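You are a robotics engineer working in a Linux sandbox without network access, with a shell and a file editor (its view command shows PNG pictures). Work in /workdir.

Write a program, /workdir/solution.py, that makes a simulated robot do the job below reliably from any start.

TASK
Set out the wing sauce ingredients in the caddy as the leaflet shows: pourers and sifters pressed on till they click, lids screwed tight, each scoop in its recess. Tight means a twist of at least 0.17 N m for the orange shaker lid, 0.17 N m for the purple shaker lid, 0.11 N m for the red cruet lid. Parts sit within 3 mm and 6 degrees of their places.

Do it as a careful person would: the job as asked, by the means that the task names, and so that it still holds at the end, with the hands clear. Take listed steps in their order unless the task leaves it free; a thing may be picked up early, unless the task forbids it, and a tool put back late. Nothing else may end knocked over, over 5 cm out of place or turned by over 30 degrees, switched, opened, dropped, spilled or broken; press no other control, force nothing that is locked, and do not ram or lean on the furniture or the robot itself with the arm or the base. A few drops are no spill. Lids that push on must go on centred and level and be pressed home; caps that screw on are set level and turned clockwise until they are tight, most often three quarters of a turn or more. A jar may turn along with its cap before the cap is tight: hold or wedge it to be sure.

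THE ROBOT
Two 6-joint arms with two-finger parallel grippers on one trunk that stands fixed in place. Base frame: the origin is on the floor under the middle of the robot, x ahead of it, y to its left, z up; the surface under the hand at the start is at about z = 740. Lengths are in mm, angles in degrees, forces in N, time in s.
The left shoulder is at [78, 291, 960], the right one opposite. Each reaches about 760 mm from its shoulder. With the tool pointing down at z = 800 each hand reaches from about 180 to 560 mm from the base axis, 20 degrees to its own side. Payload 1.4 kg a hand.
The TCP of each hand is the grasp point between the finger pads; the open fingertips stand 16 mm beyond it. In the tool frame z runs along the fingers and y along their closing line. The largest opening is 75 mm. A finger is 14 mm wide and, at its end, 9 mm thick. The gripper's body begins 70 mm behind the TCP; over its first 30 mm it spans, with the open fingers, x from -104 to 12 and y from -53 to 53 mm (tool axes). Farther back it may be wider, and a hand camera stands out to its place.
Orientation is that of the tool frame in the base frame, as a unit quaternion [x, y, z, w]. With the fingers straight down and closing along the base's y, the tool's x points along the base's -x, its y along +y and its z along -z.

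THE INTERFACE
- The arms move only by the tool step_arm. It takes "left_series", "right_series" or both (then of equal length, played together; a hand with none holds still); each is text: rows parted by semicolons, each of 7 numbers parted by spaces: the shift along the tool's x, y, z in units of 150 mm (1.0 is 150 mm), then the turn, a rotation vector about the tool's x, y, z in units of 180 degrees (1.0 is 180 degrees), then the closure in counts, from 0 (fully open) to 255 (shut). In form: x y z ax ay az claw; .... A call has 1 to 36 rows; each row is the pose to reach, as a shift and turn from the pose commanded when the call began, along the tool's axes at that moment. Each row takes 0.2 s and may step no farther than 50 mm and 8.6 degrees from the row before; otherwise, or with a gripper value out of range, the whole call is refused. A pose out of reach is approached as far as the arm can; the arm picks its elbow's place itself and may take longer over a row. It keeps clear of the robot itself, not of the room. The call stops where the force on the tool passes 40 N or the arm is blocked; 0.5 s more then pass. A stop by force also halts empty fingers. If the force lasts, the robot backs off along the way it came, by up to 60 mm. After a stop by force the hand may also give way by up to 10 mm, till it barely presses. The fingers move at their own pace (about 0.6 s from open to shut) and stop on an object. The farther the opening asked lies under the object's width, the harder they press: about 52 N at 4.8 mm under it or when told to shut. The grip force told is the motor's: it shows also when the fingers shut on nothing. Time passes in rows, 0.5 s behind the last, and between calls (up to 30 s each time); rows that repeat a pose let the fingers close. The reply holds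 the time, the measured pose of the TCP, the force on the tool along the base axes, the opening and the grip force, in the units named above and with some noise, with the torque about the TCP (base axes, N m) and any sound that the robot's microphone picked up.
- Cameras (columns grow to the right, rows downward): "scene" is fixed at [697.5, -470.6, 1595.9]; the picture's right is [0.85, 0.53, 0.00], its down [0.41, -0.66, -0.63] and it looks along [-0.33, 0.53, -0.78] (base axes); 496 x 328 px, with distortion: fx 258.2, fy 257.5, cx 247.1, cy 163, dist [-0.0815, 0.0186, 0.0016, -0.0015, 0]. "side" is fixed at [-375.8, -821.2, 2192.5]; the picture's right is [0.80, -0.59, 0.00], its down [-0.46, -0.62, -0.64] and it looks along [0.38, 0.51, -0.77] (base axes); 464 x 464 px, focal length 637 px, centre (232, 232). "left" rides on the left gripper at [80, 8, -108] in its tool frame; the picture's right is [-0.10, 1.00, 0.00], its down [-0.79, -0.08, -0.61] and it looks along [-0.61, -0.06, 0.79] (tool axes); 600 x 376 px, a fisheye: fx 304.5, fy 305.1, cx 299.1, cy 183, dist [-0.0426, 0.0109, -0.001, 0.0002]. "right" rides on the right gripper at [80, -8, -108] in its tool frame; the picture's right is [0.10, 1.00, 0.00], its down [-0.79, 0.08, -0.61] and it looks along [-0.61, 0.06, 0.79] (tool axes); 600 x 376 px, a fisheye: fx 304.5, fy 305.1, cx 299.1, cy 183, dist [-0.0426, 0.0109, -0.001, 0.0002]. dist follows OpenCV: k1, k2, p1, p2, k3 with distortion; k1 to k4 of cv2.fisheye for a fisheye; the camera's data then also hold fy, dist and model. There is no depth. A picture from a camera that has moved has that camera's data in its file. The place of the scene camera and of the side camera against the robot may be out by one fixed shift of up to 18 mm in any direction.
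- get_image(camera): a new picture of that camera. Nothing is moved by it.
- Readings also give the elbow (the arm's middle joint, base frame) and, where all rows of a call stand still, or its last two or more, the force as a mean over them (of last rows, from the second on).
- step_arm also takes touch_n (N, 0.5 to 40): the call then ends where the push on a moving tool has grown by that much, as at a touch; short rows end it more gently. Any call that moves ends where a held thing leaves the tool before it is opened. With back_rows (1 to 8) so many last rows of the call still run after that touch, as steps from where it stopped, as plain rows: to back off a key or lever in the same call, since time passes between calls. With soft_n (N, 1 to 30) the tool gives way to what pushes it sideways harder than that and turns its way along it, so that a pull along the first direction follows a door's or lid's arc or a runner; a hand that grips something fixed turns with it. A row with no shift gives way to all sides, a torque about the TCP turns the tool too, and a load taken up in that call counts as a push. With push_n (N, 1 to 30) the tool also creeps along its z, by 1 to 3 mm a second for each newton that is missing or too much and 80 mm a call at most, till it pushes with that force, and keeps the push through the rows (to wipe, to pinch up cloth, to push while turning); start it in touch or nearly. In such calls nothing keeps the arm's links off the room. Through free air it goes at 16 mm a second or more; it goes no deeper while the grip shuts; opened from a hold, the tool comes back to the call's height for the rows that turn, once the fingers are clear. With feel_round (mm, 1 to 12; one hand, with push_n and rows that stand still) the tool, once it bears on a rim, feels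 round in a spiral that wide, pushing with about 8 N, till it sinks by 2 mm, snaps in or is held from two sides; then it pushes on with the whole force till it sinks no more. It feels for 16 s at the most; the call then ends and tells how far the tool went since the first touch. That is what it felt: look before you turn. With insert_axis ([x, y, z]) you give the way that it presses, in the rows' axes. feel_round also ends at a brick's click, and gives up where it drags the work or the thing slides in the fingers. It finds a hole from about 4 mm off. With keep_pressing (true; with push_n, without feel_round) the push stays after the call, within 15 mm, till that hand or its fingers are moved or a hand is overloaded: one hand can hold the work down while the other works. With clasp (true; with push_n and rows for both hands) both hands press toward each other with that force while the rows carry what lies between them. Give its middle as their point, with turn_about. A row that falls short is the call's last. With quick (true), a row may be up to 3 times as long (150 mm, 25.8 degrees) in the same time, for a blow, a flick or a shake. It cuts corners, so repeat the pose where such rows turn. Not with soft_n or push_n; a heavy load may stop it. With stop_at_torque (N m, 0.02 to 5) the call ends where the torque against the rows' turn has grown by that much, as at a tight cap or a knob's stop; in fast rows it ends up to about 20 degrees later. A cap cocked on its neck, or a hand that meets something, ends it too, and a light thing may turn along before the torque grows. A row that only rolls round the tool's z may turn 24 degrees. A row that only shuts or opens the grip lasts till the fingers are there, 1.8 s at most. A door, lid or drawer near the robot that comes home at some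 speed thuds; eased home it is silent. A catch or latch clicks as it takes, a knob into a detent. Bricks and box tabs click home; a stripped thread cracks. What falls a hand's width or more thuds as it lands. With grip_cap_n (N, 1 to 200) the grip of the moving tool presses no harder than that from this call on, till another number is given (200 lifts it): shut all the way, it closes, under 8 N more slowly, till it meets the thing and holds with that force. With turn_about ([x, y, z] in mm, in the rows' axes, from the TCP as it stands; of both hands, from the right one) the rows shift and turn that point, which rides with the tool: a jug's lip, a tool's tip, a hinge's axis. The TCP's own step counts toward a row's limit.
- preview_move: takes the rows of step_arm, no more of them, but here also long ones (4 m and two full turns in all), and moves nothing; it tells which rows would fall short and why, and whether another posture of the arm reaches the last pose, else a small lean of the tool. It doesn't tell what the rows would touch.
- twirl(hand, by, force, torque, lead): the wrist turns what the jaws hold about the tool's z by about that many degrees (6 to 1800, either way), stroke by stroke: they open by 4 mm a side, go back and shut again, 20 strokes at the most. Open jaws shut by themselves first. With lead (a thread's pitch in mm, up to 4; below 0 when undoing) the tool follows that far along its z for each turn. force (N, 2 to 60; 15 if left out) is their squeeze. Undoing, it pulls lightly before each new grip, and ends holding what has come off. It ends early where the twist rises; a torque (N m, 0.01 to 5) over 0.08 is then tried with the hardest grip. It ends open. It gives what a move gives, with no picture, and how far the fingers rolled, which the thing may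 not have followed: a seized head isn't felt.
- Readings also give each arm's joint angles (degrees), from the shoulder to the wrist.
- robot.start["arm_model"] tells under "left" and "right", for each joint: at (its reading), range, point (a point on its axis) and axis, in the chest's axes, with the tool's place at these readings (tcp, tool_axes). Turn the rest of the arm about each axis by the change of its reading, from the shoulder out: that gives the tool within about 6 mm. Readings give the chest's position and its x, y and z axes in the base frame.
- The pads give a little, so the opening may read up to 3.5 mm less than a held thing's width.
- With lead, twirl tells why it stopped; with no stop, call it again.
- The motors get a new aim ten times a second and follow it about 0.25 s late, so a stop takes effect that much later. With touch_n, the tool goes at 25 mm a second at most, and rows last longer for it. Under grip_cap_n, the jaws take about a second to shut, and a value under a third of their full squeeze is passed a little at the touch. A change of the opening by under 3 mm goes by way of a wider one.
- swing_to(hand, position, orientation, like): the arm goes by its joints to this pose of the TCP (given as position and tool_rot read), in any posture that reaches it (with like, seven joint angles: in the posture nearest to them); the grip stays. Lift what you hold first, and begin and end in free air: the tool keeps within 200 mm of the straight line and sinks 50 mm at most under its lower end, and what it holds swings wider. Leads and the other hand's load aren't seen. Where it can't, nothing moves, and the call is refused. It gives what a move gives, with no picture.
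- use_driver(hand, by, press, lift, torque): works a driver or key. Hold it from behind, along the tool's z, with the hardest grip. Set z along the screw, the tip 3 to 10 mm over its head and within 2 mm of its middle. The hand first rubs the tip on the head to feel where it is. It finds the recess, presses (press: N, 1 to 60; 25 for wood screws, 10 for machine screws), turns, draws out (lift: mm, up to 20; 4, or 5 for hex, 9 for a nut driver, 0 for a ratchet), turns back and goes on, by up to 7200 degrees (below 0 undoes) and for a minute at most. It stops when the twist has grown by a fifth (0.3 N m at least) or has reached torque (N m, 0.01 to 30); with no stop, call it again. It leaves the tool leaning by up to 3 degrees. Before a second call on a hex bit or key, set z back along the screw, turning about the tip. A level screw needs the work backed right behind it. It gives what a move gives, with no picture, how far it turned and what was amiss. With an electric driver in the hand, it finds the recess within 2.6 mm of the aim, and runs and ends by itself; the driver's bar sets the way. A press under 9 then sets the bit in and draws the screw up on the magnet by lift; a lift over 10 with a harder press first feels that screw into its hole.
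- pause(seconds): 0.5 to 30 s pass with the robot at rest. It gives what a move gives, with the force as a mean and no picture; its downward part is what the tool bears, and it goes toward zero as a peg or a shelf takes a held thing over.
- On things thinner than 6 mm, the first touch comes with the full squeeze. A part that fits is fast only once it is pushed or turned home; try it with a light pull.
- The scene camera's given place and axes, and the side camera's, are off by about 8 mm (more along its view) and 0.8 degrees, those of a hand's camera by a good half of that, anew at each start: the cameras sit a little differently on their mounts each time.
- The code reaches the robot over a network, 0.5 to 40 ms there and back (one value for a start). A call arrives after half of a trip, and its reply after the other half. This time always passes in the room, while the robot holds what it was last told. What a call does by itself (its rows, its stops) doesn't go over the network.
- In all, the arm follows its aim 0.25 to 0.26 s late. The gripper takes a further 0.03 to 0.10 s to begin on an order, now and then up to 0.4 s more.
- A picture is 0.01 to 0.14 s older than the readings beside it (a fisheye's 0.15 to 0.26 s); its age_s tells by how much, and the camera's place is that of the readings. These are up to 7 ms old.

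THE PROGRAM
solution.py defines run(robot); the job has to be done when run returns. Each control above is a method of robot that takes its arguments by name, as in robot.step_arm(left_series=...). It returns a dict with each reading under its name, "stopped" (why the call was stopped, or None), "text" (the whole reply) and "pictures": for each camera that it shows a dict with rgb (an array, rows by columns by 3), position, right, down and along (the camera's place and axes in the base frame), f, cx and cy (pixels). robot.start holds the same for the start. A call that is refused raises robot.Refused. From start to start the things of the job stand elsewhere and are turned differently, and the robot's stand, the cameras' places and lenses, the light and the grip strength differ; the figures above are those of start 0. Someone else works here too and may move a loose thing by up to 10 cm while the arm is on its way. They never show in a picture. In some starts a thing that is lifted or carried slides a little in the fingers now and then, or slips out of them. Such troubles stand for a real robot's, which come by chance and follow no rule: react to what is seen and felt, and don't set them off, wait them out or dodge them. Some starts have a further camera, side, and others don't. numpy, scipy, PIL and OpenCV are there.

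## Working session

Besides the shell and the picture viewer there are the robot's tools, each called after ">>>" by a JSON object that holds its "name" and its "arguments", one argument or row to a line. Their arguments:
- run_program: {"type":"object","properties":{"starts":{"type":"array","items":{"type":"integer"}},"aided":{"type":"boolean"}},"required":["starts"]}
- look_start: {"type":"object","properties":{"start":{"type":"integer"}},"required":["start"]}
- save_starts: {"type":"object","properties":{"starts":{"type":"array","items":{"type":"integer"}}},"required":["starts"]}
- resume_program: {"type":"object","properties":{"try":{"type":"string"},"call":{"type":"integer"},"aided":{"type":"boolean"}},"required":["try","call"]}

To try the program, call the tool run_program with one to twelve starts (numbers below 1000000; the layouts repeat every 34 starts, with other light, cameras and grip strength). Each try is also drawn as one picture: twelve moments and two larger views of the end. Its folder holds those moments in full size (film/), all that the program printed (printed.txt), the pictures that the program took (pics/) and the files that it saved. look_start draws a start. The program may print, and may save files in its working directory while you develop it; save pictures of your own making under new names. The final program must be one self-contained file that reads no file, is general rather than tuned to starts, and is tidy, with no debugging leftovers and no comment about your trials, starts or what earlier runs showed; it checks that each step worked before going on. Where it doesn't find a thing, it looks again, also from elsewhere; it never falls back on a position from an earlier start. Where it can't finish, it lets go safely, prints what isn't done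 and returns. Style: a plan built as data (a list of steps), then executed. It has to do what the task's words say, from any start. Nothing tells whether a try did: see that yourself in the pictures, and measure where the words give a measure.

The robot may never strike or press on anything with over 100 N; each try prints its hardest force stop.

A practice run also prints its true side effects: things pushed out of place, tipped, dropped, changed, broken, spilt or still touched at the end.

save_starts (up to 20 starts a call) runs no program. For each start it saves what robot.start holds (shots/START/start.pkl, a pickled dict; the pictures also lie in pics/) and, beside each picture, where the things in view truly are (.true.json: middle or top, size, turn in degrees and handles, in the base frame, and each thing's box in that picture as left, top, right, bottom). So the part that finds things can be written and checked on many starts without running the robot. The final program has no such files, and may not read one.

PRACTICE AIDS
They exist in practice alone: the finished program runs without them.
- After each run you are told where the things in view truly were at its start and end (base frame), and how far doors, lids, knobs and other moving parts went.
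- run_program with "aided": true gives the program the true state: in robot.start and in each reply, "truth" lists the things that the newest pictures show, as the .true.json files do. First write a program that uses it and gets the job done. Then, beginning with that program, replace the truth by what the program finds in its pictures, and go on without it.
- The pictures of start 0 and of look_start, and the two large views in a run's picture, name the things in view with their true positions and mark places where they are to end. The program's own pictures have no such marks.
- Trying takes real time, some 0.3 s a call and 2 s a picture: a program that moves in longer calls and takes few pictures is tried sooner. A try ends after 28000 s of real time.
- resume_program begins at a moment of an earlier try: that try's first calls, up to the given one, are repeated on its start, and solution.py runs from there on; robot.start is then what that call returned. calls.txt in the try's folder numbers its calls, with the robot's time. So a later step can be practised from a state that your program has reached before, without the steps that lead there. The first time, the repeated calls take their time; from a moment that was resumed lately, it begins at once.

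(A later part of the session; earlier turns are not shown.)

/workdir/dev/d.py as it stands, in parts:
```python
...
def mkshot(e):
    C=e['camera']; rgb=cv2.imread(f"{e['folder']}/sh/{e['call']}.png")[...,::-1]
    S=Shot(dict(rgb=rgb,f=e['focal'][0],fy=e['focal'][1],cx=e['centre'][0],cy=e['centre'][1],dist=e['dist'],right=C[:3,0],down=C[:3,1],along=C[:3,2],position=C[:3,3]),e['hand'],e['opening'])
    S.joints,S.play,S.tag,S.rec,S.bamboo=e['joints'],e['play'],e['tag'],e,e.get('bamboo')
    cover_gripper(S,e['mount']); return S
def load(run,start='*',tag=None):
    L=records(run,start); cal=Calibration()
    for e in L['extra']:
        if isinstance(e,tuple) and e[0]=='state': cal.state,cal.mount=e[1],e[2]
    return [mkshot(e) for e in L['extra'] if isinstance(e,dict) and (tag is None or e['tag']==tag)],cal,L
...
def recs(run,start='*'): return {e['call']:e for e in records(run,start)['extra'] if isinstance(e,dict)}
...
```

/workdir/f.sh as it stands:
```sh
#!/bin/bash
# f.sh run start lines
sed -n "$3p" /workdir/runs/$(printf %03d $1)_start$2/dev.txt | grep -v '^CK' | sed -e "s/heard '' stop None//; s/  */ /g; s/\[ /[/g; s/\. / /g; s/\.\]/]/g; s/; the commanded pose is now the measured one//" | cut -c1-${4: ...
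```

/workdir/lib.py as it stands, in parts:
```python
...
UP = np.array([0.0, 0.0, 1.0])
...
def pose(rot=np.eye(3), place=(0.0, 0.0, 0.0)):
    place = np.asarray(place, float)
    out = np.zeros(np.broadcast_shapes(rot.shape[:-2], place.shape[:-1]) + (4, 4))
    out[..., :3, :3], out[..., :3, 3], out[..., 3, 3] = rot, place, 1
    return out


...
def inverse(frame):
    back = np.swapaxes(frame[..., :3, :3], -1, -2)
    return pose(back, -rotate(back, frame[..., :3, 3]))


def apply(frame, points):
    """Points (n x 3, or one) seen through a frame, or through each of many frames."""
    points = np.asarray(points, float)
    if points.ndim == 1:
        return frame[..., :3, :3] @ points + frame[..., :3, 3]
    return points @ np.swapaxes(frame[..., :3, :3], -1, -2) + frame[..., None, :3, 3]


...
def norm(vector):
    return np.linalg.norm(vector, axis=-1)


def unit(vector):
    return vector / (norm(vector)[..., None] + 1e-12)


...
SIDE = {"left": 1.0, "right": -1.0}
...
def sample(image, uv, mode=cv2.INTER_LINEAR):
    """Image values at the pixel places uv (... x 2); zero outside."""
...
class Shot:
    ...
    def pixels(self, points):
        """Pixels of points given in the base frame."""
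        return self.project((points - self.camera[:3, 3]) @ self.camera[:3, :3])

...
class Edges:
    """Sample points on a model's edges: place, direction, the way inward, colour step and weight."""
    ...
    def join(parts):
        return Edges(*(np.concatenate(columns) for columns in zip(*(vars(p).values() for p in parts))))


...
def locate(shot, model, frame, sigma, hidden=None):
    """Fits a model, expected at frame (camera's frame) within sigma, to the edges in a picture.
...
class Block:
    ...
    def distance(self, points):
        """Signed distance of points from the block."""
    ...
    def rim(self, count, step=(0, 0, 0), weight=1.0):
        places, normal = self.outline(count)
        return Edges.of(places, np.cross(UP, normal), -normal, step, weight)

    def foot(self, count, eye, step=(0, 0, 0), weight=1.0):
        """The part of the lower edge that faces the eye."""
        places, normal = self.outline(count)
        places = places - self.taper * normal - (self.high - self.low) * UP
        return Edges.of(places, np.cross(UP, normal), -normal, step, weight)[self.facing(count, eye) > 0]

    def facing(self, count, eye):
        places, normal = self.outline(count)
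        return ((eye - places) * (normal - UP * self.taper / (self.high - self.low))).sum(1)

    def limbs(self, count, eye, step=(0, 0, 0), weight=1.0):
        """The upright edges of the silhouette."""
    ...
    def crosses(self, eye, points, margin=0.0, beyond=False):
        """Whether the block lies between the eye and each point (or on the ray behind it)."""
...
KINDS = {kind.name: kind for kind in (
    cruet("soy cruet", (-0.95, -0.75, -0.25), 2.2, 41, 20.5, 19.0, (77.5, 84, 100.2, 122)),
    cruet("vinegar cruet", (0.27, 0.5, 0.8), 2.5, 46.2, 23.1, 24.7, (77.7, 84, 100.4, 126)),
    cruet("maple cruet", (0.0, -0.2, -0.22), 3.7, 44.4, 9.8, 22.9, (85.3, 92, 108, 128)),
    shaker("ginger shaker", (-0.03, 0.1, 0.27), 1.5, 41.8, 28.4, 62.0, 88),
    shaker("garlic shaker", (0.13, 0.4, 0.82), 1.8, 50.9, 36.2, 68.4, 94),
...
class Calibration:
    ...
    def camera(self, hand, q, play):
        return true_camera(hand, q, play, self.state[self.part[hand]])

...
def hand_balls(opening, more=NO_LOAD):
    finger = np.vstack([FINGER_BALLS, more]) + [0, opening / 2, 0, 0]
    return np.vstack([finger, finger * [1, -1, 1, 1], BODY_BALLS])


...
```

View /workdir/view/a.png

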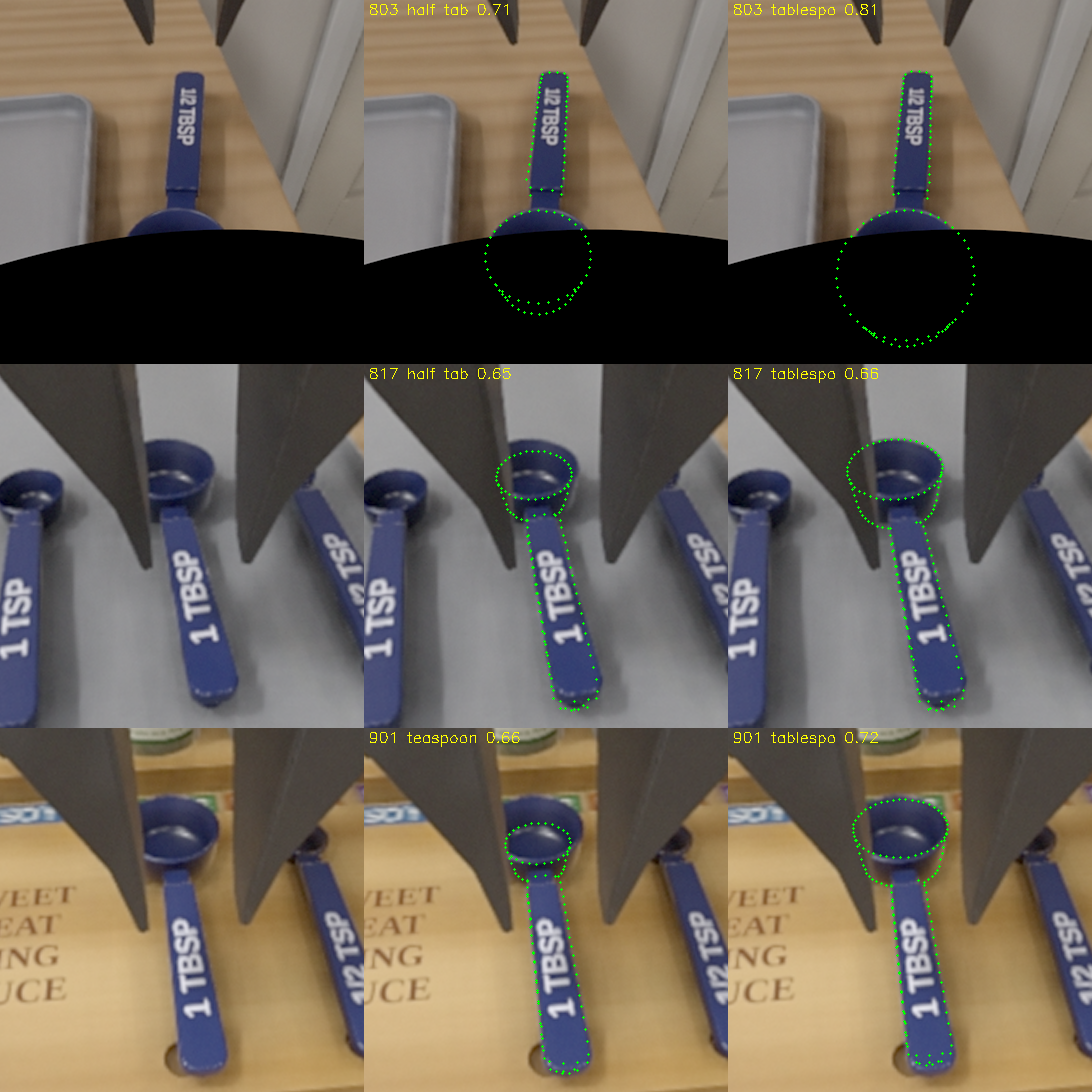

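```bash
cd /workdir && grep -h " survey \[" runs/03[2345]*/dev.txt | sed 's/.*leaf//' | cut -c1-150; grep -c "not where" runs/03[23]*/dev.txt; sed -n 1,60p src/02_shapes.py
```

```text
 True soy:4 vinegar:3 maple:2 ginger:1 garlic:3 blue:1 beige:0 yellow:1 white:1 red:? orange:0 purple:1 hts:1 ts:3 hTB:2 TB:3 cpu 111
 True soy:2 vinegar:2 maple:0 ginger:1 garlic:3 blue:4 beige:1 yellow:3 white:2 red:? orange:3 purple:2 hts:3 ts:4 hTB:3 TB:3 cpu 100
 True soy:5 vinegar:4 maple:3 ginger:1 garlic:4 blue:1 beige:1 yellow:2 white:1 red:? orange:2 purple:2 hts:3 ts:1 hTB:2 TB:2 cpu 107
 True soy:3 vinegar:3 maple:1 ginger:1 garlic:1 blue:2 beige:1 yellow:1 white:1 red:? orange:1 purple:1 hts:4 ts:5 hTB:4 TB:3 cpu 104
 True soy:2 vinegar:4 maple:2 ginger:1 garlic:2 blue:2 beige:2 yellow:2 white:2 red:? orange:3 purple:2 hts:5 ts:5 hTB:3 TB:7 cpu 110
 True soy:2 vinegar:2 maple:4 ginger:2 garlic:3 blue:5 beige:709 yellow:3 white:2 red:3 orange:4 purple:3 hts:5 ts:3 hTB:2 TB:4 cpu 120
 True soy:0 vinegar:2 maple:1 ginger:1 garlic:2 blue:6 beige:6 yellow:6 white:2 red:? orange:4 purple:4 hts:5 ts:2 hTB:3 TB:5 cpu 102
 True soy:5 vinegar:7 maple:3 ginger:5 garlic:4 blue:2 beige:3 yellow:4 white:2 red:? orange:4 purple:4 hts:7 ts:4 hTB:4 TB:7 cpu 112
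 True soy:4 vinegar:3 maple:3 ginger:1 garlic:3 blue:1 beige:1 yellow:1 white:0 red:? orange:1 purple:1 hts:1 ts:2 hTB:2 TB:3 cpu 91
 True soy:2 vinegar:4 maple:1 ginger:1 garlic:3 blue:2 beige:2 yellow:2 white:2 red:? orange:4 purple:2 hts:5 ts:5 hTB:3 TB:4 cpu 92
 True soy:1 vinegar:2 maple:6 ginger:1 garlic:4 blue:2 beige:1 yellow:3 white:1 red:? orange:2 purple:0 hts:3 ts:2 hTB:3 TB:3 cpu 123
 True soy:4 vinegar:2 maple:4 ginger:2 garlic:2 blue:2 beige:1 yellow:2 white:1 red:? orange:1 purple:1 hts:1 ts:3 hTB:2 TB:3 cpu 127
 True soy:9 vinegar:9 maple:10 ginger:7 garlic:10 blue:1 beige:1 yellow:4 white:2 red:? orange:2 purple:2 hts:3 ts:2 hTB:1 TB:5 cpu 129
 True soy:9 vinegar:10 maple:7 ginger:2 garlic:6 blue:5 beige:4 yellow:5 white:2 red:? orange:3 purple:2 hts:3 ts:3 hTB:1 TB:6 cpu 123
 True soy:0 vinegar:2 maple:2 ginger:0 garlic:1 blue:1 beige:1 yellow:2 white:2 red:? orange:1 purple:2 hts:2 ts:2 hTB:1 TB:1 cpu 142
 True soy:3 vinegar:1 maple:2 ginger:1 garlic:2 blue:2 beige:2 yellow:1 white:1 red:? orange:1 purple:2 hts:4 ts:2 hTB:1 TB:2 cpu 115
 True soy:2 vinegar:2 maple:1 ginger:2 garlic:1 blue:1 beige:1 yellow:2 white:0 red:? orange:2 purple:1 hts:4 ts:0 hTB:0 TB:0 cpu 123
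 True soy:10 vinegar:8 maple:5 ginger:7 garlic:8 blue:1 beige:1 yellow:1 white:1 red:? orange:2 purple:2 hts:2 ts:1 hTB:1 TB:2 cpu 131
 True soy:1 vinegar:6 maple:7 ginger:1 garlic:5 blue:7 beige:4 yellow:8 white:8 red:? orange:6 purple:6 hts:8 ts:5 hTB:10 TB:7 cpu 130
 True soy:6 vinegar:5 maple:3 ginger:1 garlic:4 blue:2 beige:4 yellow:6 white:5 red:? orange:6 purple:2 hts:3 ts:2 hTB:2 TB:5 cpu 118
 True soy:3 vinegar:1 maple:3 ginger:1 garlic:2 blue:2 beige:4 yellow:1 white:1 red:? orange:2 purple:3 hts:5 ts:2 hTB:2 TB:2 cpu 82
 True soy:11 vinegar:8 maple:5 ginger:7 garlic:9 blue:1 beige:1 yellow:2 white:3 red:? orange:2 purple:2 hts:2 ts:1 hTB:1 TB:2 cpu 97
runs/032_start35/dev.txt:0
runs/032_start36/dev.txt:0
runs/032_start37/dev.txt:1
runs/032_start41/dev.txt:0
runs/032_start43/dev.txt:3
runs/032_start45/dev.txt:2
runs/032_start53/dev.txt:0
runs/032_start60/dev.txt:1
runs/033_start35/dev.txt:3
runs/033_start43/dev.txt:1
# ---------------------------------------------------------------------------- shapes


@dataclass(frozen=True)
class Block:
    """An upright prism with rounded corners; its foot is narrower all round by taper. With a wall, it is hollow."""
    width: float
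    depth: float
    corner: float
    low: float
    high: float
    x: float = 0.0
    y: float = 0.0
    taper: float = 0.0
    wall: float = 0.0

    def distance(self, points):
        """Signed distance of points from the block."""
        height = points[..., 2]
        over_x = np.abs(points[..., 0] - self.x) - self.width / 2 + self.corner
        over_y = np.abs(points[..., 1] - self.y) - self.depth / 2 + self.corner
        side = np.hypot(np.maximum(over_x, 0), np.maximum(over_y, 0)) - self.corner
        side += np.minimum(np.maximum(over_x, over_y), 0)
        if self.taper:
            side += self.taper * np.clip((self.high - height) / (self.high - self.low), 0, 1)
        if self.wall:
            side = np.abs(side + self.wall / 2) - self.wall / 2
        level = np.maximum(self.low - height, height - self.high)
        return np.hypot(np.maximum(side, 0), np.maximum(level, 0)) + np.minimum(np.maximum(side, level), 0)

    def outline(self, count):
        """Points spread evenly round the top face, and their outward normals."""
        a, b = self.width / 2 - self.corner, self.depth / 2 - self.corner
        arc = np.pi / 2 * self.corner + 1e-6
        marks = np.cumsum([0, 2 * b, arc, 2 * a, arc, 2 * b, arc, 2 * a, arc]) + 1e-9 * np.arange(9)
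        way = (np.arange(count) + 0.5) / count * marks[-1]
        angle = np.interp(way, marks, np.pi / 2 * np.array([0, 0, 1, 1, 2, 2, 3, 3, 4]))
        normal = np.stack([np.cos(angle), np.sin(angle), 0 * angle], -1)
        core = np.stack([np.interp(way, marks, a * np.array([1, 1, 1, -1, -1, -1, -1, 1, 1])) + self.x,
                         np.interp(way, marks, b * np.array([-1, 1, 1, 1, 1, -1, -1, -1, -1])) + self.y,
                         np.full(count, self.high)], -1)
        return core + self.corner * normal, normal

    def rim(self, count, step=(0, 0, 0), weight=1.0):
        places, normal = self.outline(count)
        return Edges.of(places, np.cross(UP, normal), -normal, step, weight)

    def foot(self, count, eye, step=(0, 0, 0), weight=1.0):
        """The part of the lower edge that faces the eye."""
        places, normal = self.outline(count)
        places = places - self.taper * normal - (self.high - self.low) * UP
        return Edges.of(places, np.cross(UP, normal), -normal, step, weight)[self.facing(count, eye) > 0]

    def facing(self, count, eye):
        places, normal = self.outline(count)
        return ((eye - places) * (normal - UP * self.taper / (self.high - self.low))).sum(1)

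    def limbs(self, count, eye, step=(0, 0, 0), weight=1.0):
        """The upright edges of the silhouette."""
        places, normal = self.outline(120)
```

```bash
cd /workdir && cat > /tmp/c.py <<'E'
import os
SC=[k for k in KINDS.values() if k.family=='scoop']
def outline_model(k):
    bowl=k.solids[0]
    def m(eye):
        e=Edges.join([bowl.rim(60,(-1,-1,0))[bowl.facing(60,eye)<=0],bowl.foot(60,eye,(-1,-1,0)),bowl.limbs(4,eye,(-1,-1,0))])
        return e[~np.any([b.crosses(eye,e.places,0.0) | (b.distance(e.places)<2.5) for b in k.solids[1:]],0)]
    return m
rows=[]
for run,st in [(34,s) for s in (38,39,40,42,44,46,47,48,49,50)]+[(32,s) for s in (35,36,37,41,43,45,53,60)]:
    R=recs(run,st); done=set()
    for c,e in R.items():
        fs=[f for f in e['fits'] if f[0]==e['tag'] and 'scoop' in f[0] and f[4]]
        if not fs or e['tag'] in done and not (st==38 and c in(817,857,901,914)): continue
        done.add(e['tag']); S=mkshot(e); f=fs[0]
        fits=[locate(S,outline_model(k),f[1],np.array([2.5,2.5,1.5,.01,.01,.01])) for k in SC]
        i=[k.name for k in SC].index(f[0]); s=np.array([x.support for x in fits])
        print(st,c,i,s.round(2),'seen %.2f'%fits[i].seen,'margin %.2f'%(s[i]-np.delete(s,i).max())) if s[i]-np.delete(s,i).max()<0.15 else None
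        rows.append((s[i],np.delete(s,i).max(),fits[i].seen))
rows=np.array(rows); print(len(rows),np.percentile(rows[rows[:,2]>.5],[0,10,50,90,100],axis=0))
E
./py < /tmp/c.py
```

```text
38 803 2 [0.   0.   0.78 0.7 ] seen 0.22 margin 0.09
38 817 2 [0.33 0.45 0.62 0.63] seen 0.67 margin -0.01
38 857 2 [0.35 0.38 0.26 0.64] seen 1.00 margin -0.38
38 901 1 [0.49 0.34 0.48 0.73] seen 1.00 margin -0.39
38 946 3 [0.53 0.41 0.56 0.66] seen 0.62 margin 0.10
40 848 2 [0.48 0.52 0.71 0.56] seen 0.86 margin 0.14
42 982 3 [0.46 0.26 0.55 0.6 ] seen 0.56 margin 0.05
46 769 0 [0.   0.82 0.55 0.46] seen 0.00 margin -0.82
49 837 0 [0.78 0.66 0.47 0.37] seen 0.67 margin 0.12
49 875 1 [0.39 0.59 0.51 0.4 ] seen 1.00 margin 0.09
35 1132 0 [0.42 0.34 0.36 0.31] seen 1.00 margin 0.06
36 824 0 [0. 0. 0. 0.] seen 0.00 margin 0.00
43 976 2 [0.38 0.39 0.38 0.63] seen 0.89 margin -0.25
43 1050 0 [0.66 0.85 0.44 0.44] seen 0.54 margin -0.19
60 855 0 [0.6  0.49 0.54 0.24] seen 1.00 margin 0.06
60 1058 3 [0. 0. 0. 0.] seen 0.00 margin 0.00
73 [[0.26 0.29 0.51]
 [0.6  0.4  0.56]
 [0.81 0.51 0.87]
 [0.89 0.63 1.  ]
 [0.94 0.85 1.  ]]
```

```bash
cd /workdir && cat > /tmp/c.py <<'E'
import os
SC=[k for k in KINDS.values() if k.family=='scoop']
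def bowl_overlap(kind,frame,shot):
    eye=(inverse(frame)@shot.camera)[:3,3]; middle=np.array([0,0,8.]); ray=unit(middle-eye); across=unit(np.cross(ray,UP+1e-3))
    cells=np.mgrid[-26:27,-26:27].reshape(2,-1).T; cells=cells[norm(cells)<26]
    points=middle+cells@[across,np.cross(ray,across)]
    uv=shot.pixels(apply(frame,points)); clear=sample(shot.clear,uv,cv2.INTER_NEAREST)>0
    col=sample(shot.rgb,uv); blue=np.log((col[:,2]+8)/(col[:,0]+8))
    inside=np.any([b.crosses(eye,points+30*unit(points-eye),0.0) for b in kind.solids],0)
    if (inside&clear).sum()<0.5*inside.sum(): return np.nan
    navy=blue>np.percentile(blue[inside&clear],80)-0.45
    return (navy&inside&clear).sum()/((navy|inside)&clear).sum()
rows=[]
for run,st in [(34,s) for s in (38,39,40,42,44,46,47,48,49,50)]+[(32,s) for s in (35,36,37,41,43,45,53,60)]:
    R=recs(run,st); done=set()
    for c,e in R.items():
        fs=[f for f in e['fits'] if f[0]==e['tag'] and 'scoop' in f[0] and f[4]]
        if not fs or e['tag'] in done and not (st==38 and c in(817,857,901,914)): continue
        done.add(e['tag']); S=mkshot(e); f=fs[0]
        fits=[locate(S,k.edges,f[1],np.array([3,3,1,1,1,1])) for k in SC]
        i=[k.name for k in SC].index(f[0]); s=np.array([bowl_overlap(k,S.camera@x.frame,S) for k,x in zip(SC,fits)])
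        m=s[i]-np.nanmax(np.r_[0,np.delete(s,i)])
        if not m>0.1: print(st,c,i,s.round(2),'margin %.2f'%m)
        rows.append((s[i],m))
rows=np.array(rows); print(len(rows),np.nanpercentile(rows,[0,10,50,90,100],axis=0))
E
./py < /tmp/c.py; sed -n 68,100p src/02_shapes.py
```

```text
38 803 2 [nan nan nan nan] margin nan
38 817 2 [0.54 0.66 0.75 0.85] margin -0.10
38 857 2 [0.35 0.36 0.35 0.56] margin -0.21
38 871 0 [0.84 0.77 0.65 0.53] margin 0.07
38 901 1 [0.46 0.47 0.55 0.75] margin -0.27
38 914 1 [0.8  0.89 0.87 0.56] margin 0.02
40 848 2 [0.73 0.89 0.85 0.71] margin -0.04
40 911 1 [0.67 0.8  0.72 0.54] margin 0.07
42 780 2 [0.58 0.8  0.85 0.69] margin 0.05
42 928 1 [0.76 0.87 0.79 0.58] margin 0.07
44 635 2 [0.37 0.42 0.67 0.58] margin 0.09
46 769 0 [nan nan nan nan] margin nan
46 830 1 [0.55 0.7  0.62 0.52] margin 0.08
46 883 3 [ nan  nan 0.49  nan] margin nan
47 886 1 [0.76 0.87 0.84 0.59] margin 0.04
48 776 2 [0.6  0.79 0.86 0.66] margin 0.07
48 861 1 [0.72 0.86 0.77 0.55] margin 0.09
49 759 2 [0.46 0.62 0.78 0.73] margin 0.05
49 837 0 [0.82 0.86 0.56 0.66] margin -0.03
49 875 1 [0.48 0.71 0.62 0.5 ] margin 0.09
50 744 2 [0.62 0.66 0.76 0.61] margin 0.10
50 842 1 [0.71 0.85 0.75 0.58] margin 0.09
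50 872 3 [nan nan nan nan] margin nan
35 1044 2 [0.64 0.83 0.84 0.66] margin 0.01
35 1199 1 [0.63 0.77 0.7  0.52] margin 0.07
36 824 0 [nan nan nan nan] margin nan
36 884 1 [0.64 0.82 0.76 0.55] margin 0.06
37 72 2 [0.58 0.71 0.75 0.53] margin 0.04
37 247 3 [0.4  0.48 0.6  0.7 ] margin 0.09
41 731 2 [0.64 0.76 0.82 0.62] margin 0.06
41 897 1 [0.59 0.68 0.57 0.38] margin 0.09
43 976 2 [0.49 0.51 0.61 0.78] margin -0.17
43 1050 0 [0.27 0.4  0.47 0.42] margin -0.21
45 1087 1 [0.57 0.74 0.65 0.5 ] margin 0.09
53 1182 1 [0.82 0.87 0.77 0.57] margin 0.06
60 823 2 [0.62 0.73 0.82 0.63] margin 0.09
60 855 0 [0.75 0.65 0.55 0.46] margin 0.09
60 966 1 [0.71 0.88 0.8  0.56] margin 0.08
60 1058 3 [nan nan nan nan] margin nan
73 [[ 0.27 -0.27]
 [ 0.69 -0.01]
 [ 0.77  0.1 ]
 [ 0.86  0.18]
 [ 0.92  0.24]]
    def crosses(self, eye, points, margin=0.0, beyond=False):
        """Whether the block lies between the eye and each point (or on the ray behind it)."""
        way = points - eye
        rise = np.where(np.abs(way[:, 2]) < 1e-6, 1e-6, way[:, 2])
        ends = (np.array([[self.low - margin], [self.high + margin]]) - eye[2]) / rise
        near, far = np.clip(np.sort(ends, 0), *((1, 3) if beyond else (0, 1)))
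        part = near + np.linspace(0.02, 0.98, 10)[:, None] * (far - near)
        return (far > near) & (self.distance(eye + part[..., None] * way).min(0) < margin)


def disc(diameter, low, high, **more):
    return Block(diameter, diameter, diameter / 2, low, high, **more)


def square(side, corner, low, high, **more):
    return Block(side, side, corner, low, high, **more)


# The caddy's frame: origin under its middle, x along the row of wells, y toward the wells.
DECK_Z, RIM_Z, STEP_Y, WELL_Y, LABEL_Y, BOWL_Y, FOOT_Y = 18.0, 33.8, 40.0, 74.2, 31.3, -1.8, -95.8
COLUMNS = (-125.9, -63.9, -2.9, 63.1, 129.1)
CADDY_BLOCKS = (Block(324, 220, 0, 0, DECK_Z), Block(324, 70, 0, 0, RIM_Z, y=75))
WELLS = tuple(square(side, corner, 0, RIM_Z, x=x, y=WELL_Y) for x, side, corner in
              zip(COLUMNS, (43.6, 48.7, 43.9, 52.7, 46.8), (21.8, 24.35, 7, 7, 7)))
LABELS = tuple(Block(56.6, 13.8, 0, 0, DECK_Z, x=x, y=LABEL_Y) for x in COLUMNS)
LABEL_STEPS = ((-1, -0.3, 0.5), (-1, -0.2, 0), (-0.5, -1, -0.5), (-1, -0.9, 0.3), (-0.5, -1, -0.5))
RECESSES = tuple(disc(size, 0, DECK_Z, x=x, y=y) for x, bowl in zip(COLUMNS[1:], (33.4, 24.5, 29.2, 40.8))
                 for size, y in ((bowl, BOWL_Y), (12.0, FOOT_Y)))
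DARKER = (-1, -1, -0.6)


def caddy_edges(eye):
    parts = [label.rim(28, step) for label, step in zip(LABELS, LABEL_STEPS)]
```

```bash
cd /workdir && grep -nE "scoop|MOVED (h?TB|h?ts)|take (h?TB|h?ts)" runs/032_start43/dev.txt | cut -c1-150 | head -40; grep -hE "MOVED" runs/03[234]*/dev.txt | grep -E "tilt 0 0" | grep -E "\[ *-?[0-9.]+ +-?[0-9.]+ +-?0\.\]" | cut -c1-90; for f in runs/03[234]*/dev.txt; do echo -n "$(grep -E 'MOVED.*tilt 0 0' $f | grep -cE '\[ *-?[0-9.]+ +-?[0-9.]+ +-?0\.\]') "; done
```

```text
307:637   !! MOVED hTB [ 1.  6. 14.] to [338.0, -17.0, 766.0] yaw -90.0 -91.0 tilt 0 4
308:637   !! MOVED hts [-2.  2.  9.] to [303.0, -242.0, 762.0] yaw -41.0 -33.0 tilt 7 21
309:637   !! MOVED TB [-1.  3.  9.] to [414.0, -132.0, 763.0] yaw -91.0 -92.0 tilt 0 4
311:638   !! MOVED hTB [ 18.  51. -14.] to [356.0, 34.0, 752.0] yaw -91.0 -87.0 tilt 4 0
312:638   !! MOVED hts [20. 36. -8.] to [323.0, -206.0, 754.0] yaw -33.0 -61.0 tilt 21 76
313:638   !! MOVED TB [26. 58. -9.] to [440.0, -74.0, 754.0] yaw -92.0 -89.0 tilt 4 0
433:CK 930 before half tablespoon scoop
434:930 take hTB right
437:half tablespoon scoop: it is not where it was
438:944 take hTB right
441:half tablespoon scoop: the caddy does not show where it should be
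443:951 take hTB right
446:half tablespoon scoop: the caddy does not show where it should be
448:958 take hTB right
451:half tablespoon scoop: the caddy does not show where it should be
453:965 take hTB right
456:half tablespoon scoop: the caddy does not show where it should be
458:972 take hTB left
465:985   !! MOVED TB [ 0.  3. 28.] to [440.0, -70.0, 783.0] yaw -91.0 -91.0 tilt 0 1
467:986   !! MOVED TB [-86. 200.  23.] to [354.0, 130.0, 806.0] yaw -91.0 -65.0 tilt 1 1
470:989   !! MOVED TB [  0.   0. -30.] to [354.0, 130.0, 776.0] yaw -65.0 -65.0 tilt 1 1
474:992   !! MOVED TB [ 2. -2. -5.] to [356.0, 128.0, 771.0] yaw -65.0 -65.0 tilt 1 1
477:998 take hTB right
483:1012   !! MOVED TB [ 0.  0. 30.] to [356.0, 128.0, 798.0] yaw -66.0 -66.0 tilt 0 1
485:1013   !! MOVED TB [15. 43.  5.] to [371.0, 171.0, 803.0] yaw -66.0 5.0 tilt 1 1
488:1016   !! MOVED TB [  0.   0. -25.] to [371.0, 171.0, 778.0] yaw 5.0 5.0 tilt 1 1
491:1020   !! MOVED TB [-1.  0. -6.] to [370.0, 171.0, 771.0] yaw 5.0 5.0 tilt 1 1
495:1024   !! MOVED TB [-1. -3. -4.] to [369.0, 170.0, 765.0] yaw 6.0 6.0 tilt 1 2
503:1033 STEP set_in half tablespoon scoop True 103 calls cpu 31
504:CK 1033 before half teaspoon scoop
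505:1033 take hts right
508:half teaspoon scoop: it is not where it was
509:1046 take hts left
513:half teaspoon scoop: the hand met something
514:1053 take hts right
519:half teaspoon scoop: no hold is free
520:half teaspoon scoop: no hand can bring it there
521:half teaspoon scoop: no hand can bring it there
522:half teaspoon scoop: no hand can bring it there
523:half teaspoon scoop: no hand can bring it there
270   !! MOVED TB [ 17. -70.   0.] to [446.0, -284.0, 754.0] yaw 64.0 62.0 tilt 0 0
241   !! MOVED garlic [64. 26.  0.] to [398.0, 493.0, 791.0] yaw 35.0 37.0 tilt 0 0
638   !! MOVED purple [ 2. 43.  0.] to [544.0, 94.0, 750.0] yaw 88.0 90.0 tilt 0 0
761   !! MOVED purple [4. 0. 0.] to [668.0, -35.0, 750.0] yaw 156.0 155.0 tilt 0 0
800   !! MOVED orange [69. 21.  0.] to [792.0, -310.0, 750.0] yaw 50.0 48.0 tilt 0 0
868   !! MOVED bamboo [ 1. -6.  0.] to [501.0, 4.0, 757.0] yaw -90.0 -90.0 tilt 0 0
868   !! MOVED soy [ 1. -6.  0.] to [575.0, 130.0, 811.0] yaw -18.0 -18.0 tilt 0 0
868   !! MOVED vinegar [ 1. -6.  0.] to [574.0, 69.0, 813.0] yaw 97.0 98.0 tilt 0 0
868   !! MOVED ginger [ 1. -6.  0.] to [575.0, 8.0, 794.0] yaw 89.0 89.0 tilt 0 0
868   !! MOVED garlic [ 1. -5.  0.] to [576.0, -58.0, 797.0] yaw 178.0 178.0 tilt 0 0
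868   !! MOVED maple [ 1. -4.  0.] to [576.0, -124.0, 814.0] yaw -1.0 0.0 tilt 0 0
868   !! MOVED blue [ 1. -6.  0.] to [575.0, 130.0, 876.0] yaw 55.0 56.0 tilt 0 0
868   !! MOVED beige [ 1. -6.  0.] to [574.0, 69.0, 880.0] yaw 115.0 115.0 tilt 0 0
868   !! MOVED yellow [ 1. -6.  0.] to [575.0, 8.0, 836.0] yaw 159.0 159.0 tilt 0 0
868   !! MOVED white [ 1. -5.  0.] to [576.0, -58.0, 842.0] yaw -101.0 -100.0 tilt 0 0
343   !! MOVED white [ 53. -39.   0.] to [526.0, -100.0, 749.0] yaw 152.0 152.0 tilt 0 0
433   !! MOVED hTB [52. -8.  0.] to [563.0, -260.0, 748.0] yaw 79.0 79.0 tilt 0 0
705   !! MOVED orange [28. 10.  0.] to [411.0, -411.0, 750.0] yaw 153.0 153.0 tilt 0 0
68   !! MOVED garlic [-63. -54.   0.] to [381.0, 443.0, 791.0] yaw 102.0 103.0 tilt 0 0
767   !! MOVED ts [3. 2. 0.] to [346.0, -184.0, 752.0] yaw 143.0 143.0 tilt 0 0
789   !! MOVED hTB [-1. 12.  0.] to [225.0, -218.0, 748.0] yaw 4.0 3.0 tilt 0 0
0 0 1 0 2 0 1 1 10 1 1 0 1 0 0 0 1 0 2 0 
```

```bash
cd /workdir && for a in "40 maple" "42 half.tablespoon" "44 tablespoon"; do set -- $a; n=$(grep -n "^$2.*does not go in" runs/034_start$1/dev.txt | head -1 | cut -d: -f1); m=$(head -$n runs/034_start$1/dev.txt | grep -n "taken stance" | tail -1 | cut -d: -f1); ./f.sh 34 $1 $((m-2)),$((m+16)) 150 | grep -v "caddy"; ./f.sh 34 $1 $((n-3)),$n 150;  echo; done
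```

```text
222 closed off [0.7 0.5 0.3] opening 21.9 / 22.9 F [0.1 -0.4 1.8]
224 see maple ok sup 0.74 seen 0.78 ch [0.1 -0.5 -0.1 -0 -0.2 -0.5] lean 0.4 err [0.4 4.4 -1.6]
225 taken stance [321 524 904 3 27] open 21.9 in hand [53.9 -1 116 ] F [0.3 0.9 -3.5] true [-449.9 -46.2 36 ] yaw 91 tilt 1
228 see maple ok sup 0.71 seen 0.78 ch [-0.1 -0.2 -0.1 0 -0.1 -0.1] lean 1.0 err [1.6 -1.7 0.2]
231 see maple ok sup 0.66 seen 0.78 ch [0 -0.1 -0 -0 -0 -0 ] lean 0.1 err [0.8 -2.1 0.6]
231 approach off [2.1 0.4 30.6 -0.1 -0.1 0.2] push 0.9 [-6 26] true [130.4 76.7 40 ] yaw 0 tilt 1
237 descend off [2.1 1.8 22.9 0.5 -0.5 0.1] push 1.8 true [130.4 77.7 34 ] yaw 0 tilt 0
237 STIR (4.5, 7)
240 descend off [0.1 -0.9 18.4 -0.2 -0 0 ] push 1.0 true [130.3 75.7 29 ] yaw 0 tilt 1
241 tap off [2.5 2.5 23.4 0.4 -0.5 0.1] push 1.9 true [130.4 79.7 34 ] yaw 7 tilt 0
242 tap off [2.3 1.8 24.3 0.3 -0.4 0.4] push 0.9 true [130.4 77.7 35 ] yaw -1 tilt 0
243 tap off [2.2 1.3 24.4 0.3 -0.3 -0.1] push 0.8 true [131.4 79.7 35 ] yaw -6 tilt 0
244 tap off [2.2 1.8 23.8 0.4 -0.3 -0.2] push 0.6 true [129.4 77.8 34 ] yaw 3 tilt 0
245 tap off [3 3.1 24.1 0.5 -0.5 0.2] push 2.7 true [132.4 78.7 34 ] yaw 6 tilt 0
246 tap off [2.4 2.3 23.4 0.3 -0.5 0.1] push 3.0 true [130.4 80.7 34 ] yaw -5 tilt 0
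247 tap off [1.7 1.5 22.8 0.2 -0.3 0.1] push 0.6 true [130.3 75.7 33 ] yaw -4 tilt 0

279 tap off [2.3 1.4 24.3 0.2 -0.5 0.2] push 1.4 true [135.3 74.6 35 ] yaw -3 tilt 0
279 STIR (4.5, 7)
281 tap off [1.2 2.2 23.1 0.4 -0.2 0.1] push 1.1 true [127.3 73.8 34 ] yaw 3 tilt 1
maple cruet: it does not go in


791 closed off [-0.7 1.1 -2.4] opening 12.7 / 13.0 F [-0.6 1 0.2]
793 see hTB ok sup 0.77 seen 0.25 ch [0.5 0.8 4.5 -0.4 -0.1 -0.3] lean 0.7 err [0.7 -2.2 0.5]
794 taken stance [387 -163 796 55 37] open 12.7 in hand [-56.1 -0.6 63.4] F [0.7 -0.3 -0.6] true [7.5 234.7 38 ] yaw 89 tilt 0
797 see hTB ok sup 0.75 seen 0.26 ch [-0.2 -0.1 0 0 0 0.2] lean 0.6 err [0.1 2.7 0.3]
800 see hTB ok sup 0.81 seen 0.26 ch [-0.1 0 0.3 0.1 -0.1 0 ] lean 0.2 err [1.4 3.2 -0 ]
800 approach off [-0.4 0.5 18 0.2 0 0.1] push 0.1 [-72 37] true [-65.7 -4.5 31 ] yaw 1 tilt 0
805 descend off [0.8 -0.1 3.9 0.1 0 0.1] push 1.6 true [-63.7 -4.5 18 ] yaw 1 tilt 0
805 STIR (4.5, 2)
807 tap off [0.7 -0.1 4.9 0.2 0 0 ] push 3.7 true [-64.2 -4.6 18 ] yaw 3 tilt 0
808 tap off [0.6 0.4 4.1 0.1 0.1 0.3] push 2.2 true [-64 -5.5 18 ] yaw 0 tilt 0
809 tap off [-0.3 -1 4.1 0 0.2 0.3] push 3.9 true [-64.3 -4.5 18 ] yaw -1 tilt 0
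810 tap off [1.7 0.9 4.6 0.6 -0.7 0.1] push 4.5 true [-65.5 -5.5 18 ] yaw 2 tilt 1
811 tap off [0.2 0.3 4.4 0.3 0.1 0.3] push 3.7 true [-63.2 -5.6 18 ] yaw 3 tilt 0
812 tap off [1.1 -0.2 3.9 -0.1 0.1 0.2] push 3.8 true [-63.3 -2.5 18 ] yaw -1 tilt 0
813 tap off [1.9 0.5 4.1 0.2 -0 -0 ] push 2.5 true [-63.3 -5.5 18 ] yaw -1 tilt 0
814 tap off [0.5 -0 5.2 0.4 -0.3 0.1] push 4.4 true [-62.2 -4.6 18 ] yaw 3 tilt 1

845 tap off [-0.2 1.6 5 0.3 0.2 0.1] push 3.9 true [-61 -6.5 18 ] yaw 0 tilt 0
845 STIR (4.5, 2)
847 tap off [1.4 1.5 4.8 0.4 -0.2 0.1] push 4.4 true [-65.5 -7.5 18 ] yaw 2 tilt 0
half tablespoon scoop: it does not go in


747 closed off [-0.4 -0.2 -0.4] opening 12.7 / 13.0 F [0.1 0.1 0.7]
749 see TB ok sup 0.62 seen 0.21 ch [0.3 0.1 0.2 -0.1 0 0.4] lean 4.0 err [-0 -0.9 0.9]
750 taken stance [246 -113 808 -57 -14] open 12.7 in hand [-77.8 -0.5 9.6] F [-0 0.2 -0.4] true [338.4 -26.4 37.5] yaw -12 tilt 0
753 see TB ok sup 0.73 seen 0.21 ch [0 0.1 0.1 -0 0 -0.2] lean 0.3 err [1.5 -0.6 4.1]
756 see TB ok sup 0.67 seen 0.21 ch [0.1 0 0 -0 0 -0.1] lean 0.2 err [1.4 -0 3.2]
756 approach off [1.3 -1.7 15.7 -0.2 0.1 -0.3] push 0.1 [-62 -10] true [129 -3.5 25.5] yaw 0 tilt 4
760 descend off [-0 0 6.9 -0 -0.1 0 ] push 2.5 true [129 -2.5 16.5] yaw 0 tilt 4
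760 STIR (4.5, 2)
762 tap off [-0.9 -0.2 7.3 -0 0.3 -0.2] push 2.5 true [126.6 -2.5 16.5] yaw 2 tilt 4
763 tap off [-0.2 0.2 6.8 -0.2 -0.1 -0 ] push 4.5 true [129 -3.5 16.5] yaw 0 tilt 4
764 tap off [-0.2 -1.2 6.8 -0.2 0.1 0.1] push 2.5 true [129.7 -3.5 16.5] yaw -1 tilt 4
765 tap off [-0.7 0.3 7.5 0.2 0.2 -0.1] push 2.7 true [126.3 -2.5 17.5] yaw 1 tilt 4
766 tap off [-2.5 -0 7.4 0.2 0.6 0.1] push 1.9 true [127.6 -4.5 17.5] yaw 2 tilt 4
767 tap off [0.4 -1.9 6.4 -0.3 -0.1 0.3] push 1.7 true [128.7 -2.5 16.5] yaw -1 tilt 3
768 tap off [0.9 0.6 7.3 0 -0.1 0 ] push 3.2 true [129.7 -4.5 16.5] yaw -1 tilt 4
769 tap off [-2.8 -0.6 7.1 0.1 0.6 -0.1] push 2.2 true [127.6 -2.5 17.5] yaw 2 tilt 4
770 tap off [0.7 -1 7 -0 -0.1 0.1] push 2.9 true [127.3 -2.5 16.5] yaw 1 tilt 4

800 tap off [-2.5 -0.2 6.5 -0.3 0.7 -0.3] push 2.6 true [130.7 -4.5 16.5] yaw -1 tilt 3
800 STIR (4.5, 2)
802 tap off [0.1 2.1 7.8 0.5 0 -0.2] push 2.8 true [126.3 -4.5 16.5] yaw 1 tilt 4
tablespoon scoop: it does not go in
```

```bash
cd /workdir && cat > /tmp/b.py <<'E'
import os
out=[]
for f in sorted(glob.glob('/workdir/runs/0[0-9][0-9]_start*/log.pkl')):
    try: L=pickle.load(open(f,'rb')); log=L['log']
    except Exception: continue
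    for c,e in enumerate(log):
        r=e[2] if len(e)>2 and isinstance(e[2],dict) else {}
        for hand in SIDE:
            if hand+'_tool_rot' not in r or r[hand+'_position'][0]>300 or r[hand+'_position'][2]>900: continue
            T=pose(Rotation.from_quat(r[hand+'_tool_rot']).as_matrix(),r[hand+'_position']); B=hand_balls(r[hand+'_width']); P=apply(T,B[:,:3])
            stop=any(k.startswith(hand+' hand out') and 'body' in str(r[k]) for k in r)
            low=(P[:,2]-B[:,3]<858)&(np.abs(P[:,1])<455)
            if low.any():
                i=np.argmin(np.where(low,P[:,0]-B[:,3],999)); x=P[i,0]-B[i,3]
                if x<186 or stop: out.append((round(x),f[14:25],c,hand[0],P[i,1:].round().tolist(),'STOP' if stop else ''))
for o in sorted(out)[:30]: print(*o)
E
./py < /tmp/b.py; ls runs/010*; ls dev/*.py
```

```text
161 034_start49 808 r [-237.0, 865.0] 
161 034_start49 809 r [-237.0, 865.0] 
161 034_start49 813 r [-236.0, 860.0] 
162 034_start49 814 r [-235.0, 860.0] 
162 034_start49 815 r [-235.0, 860.0] 
163 034_start49 812 r [-238.0, 863.0] 
164 034_start49 803 r [-258.0, 869.0] 
164 034_start49 804 r [-258.0, 869.0] 
164 034_start49 806 r [-257.0, 857.0] 
164 034_start49 811 r [-237.0, 864.0] 
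166 030_start0/ 978 l [-96.0, 847.0] STOP
166 030_start0/ 980 l [-76.0, 861.0] STOP
166 030_start0/ 982 l [-78.0, 859.0] STOP
166 034_start49 807 r [-257.0, 858.0] 
167 030_start0/ 984 l [-76.0, 859.0] STOP
167 034_start44 226 r [64.0, 849.0] STOP
167 034_start49 817 r [-256.0, 873.0] 
168 030_start0/ 976 l [-87.0, 843.0] STOP
169 030_start0/ 974 l [-75.0, 844.0] 
169 032_start41 507 l [123.0, 840.0] 
169 032_start41 508 l [123.0, 840.0] 
170 032_start41 511 l [121.0, 803.0] 
170 032_start41 512 l [121.0, 803.0] 
171 032_start41 510 l [121.0, 824.0] 
171 032_start41 514 l [123.0, 800.0] 
171 032_start45 300 r [-343.0, 837.0] 
172 032_start41 515 l [121.0, 801.0] 
172 032_start41 516 l [121.0, 797.0] 
172 032_start45 295 r [-344.0, 872.0] 
172 032_start45 296 r [-343.0, 872.0] 
calls.txt
film.png
log.pkl
printed.txt
solution.py
dev/base.py
dev/bundle.py
dev/caddyfit.py
dev/colours.py
dev/d.py
dev/det.py
dev/errfit.py
dev/errfit2.py
dev/fingers.py
dev/plantest.py
dev/rec.py
dev/refit.py
dev/sfm.py
dev/sfm2.py
dev/shapefit.py
dev/t1.py
dev/t2.py
dev/traytest.py
dev/x1.py
dev/x10.py
dev/x11.py
dev/x2.py
dev/x3.py
dev/x4.py
dev/x5.py
dev/x6.py
dev/x7.py
dev/x8.py
dev/x9.py
dev/x_common.py
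dev/x_common_old.py
dev/xf.py
dev/xp.py
```

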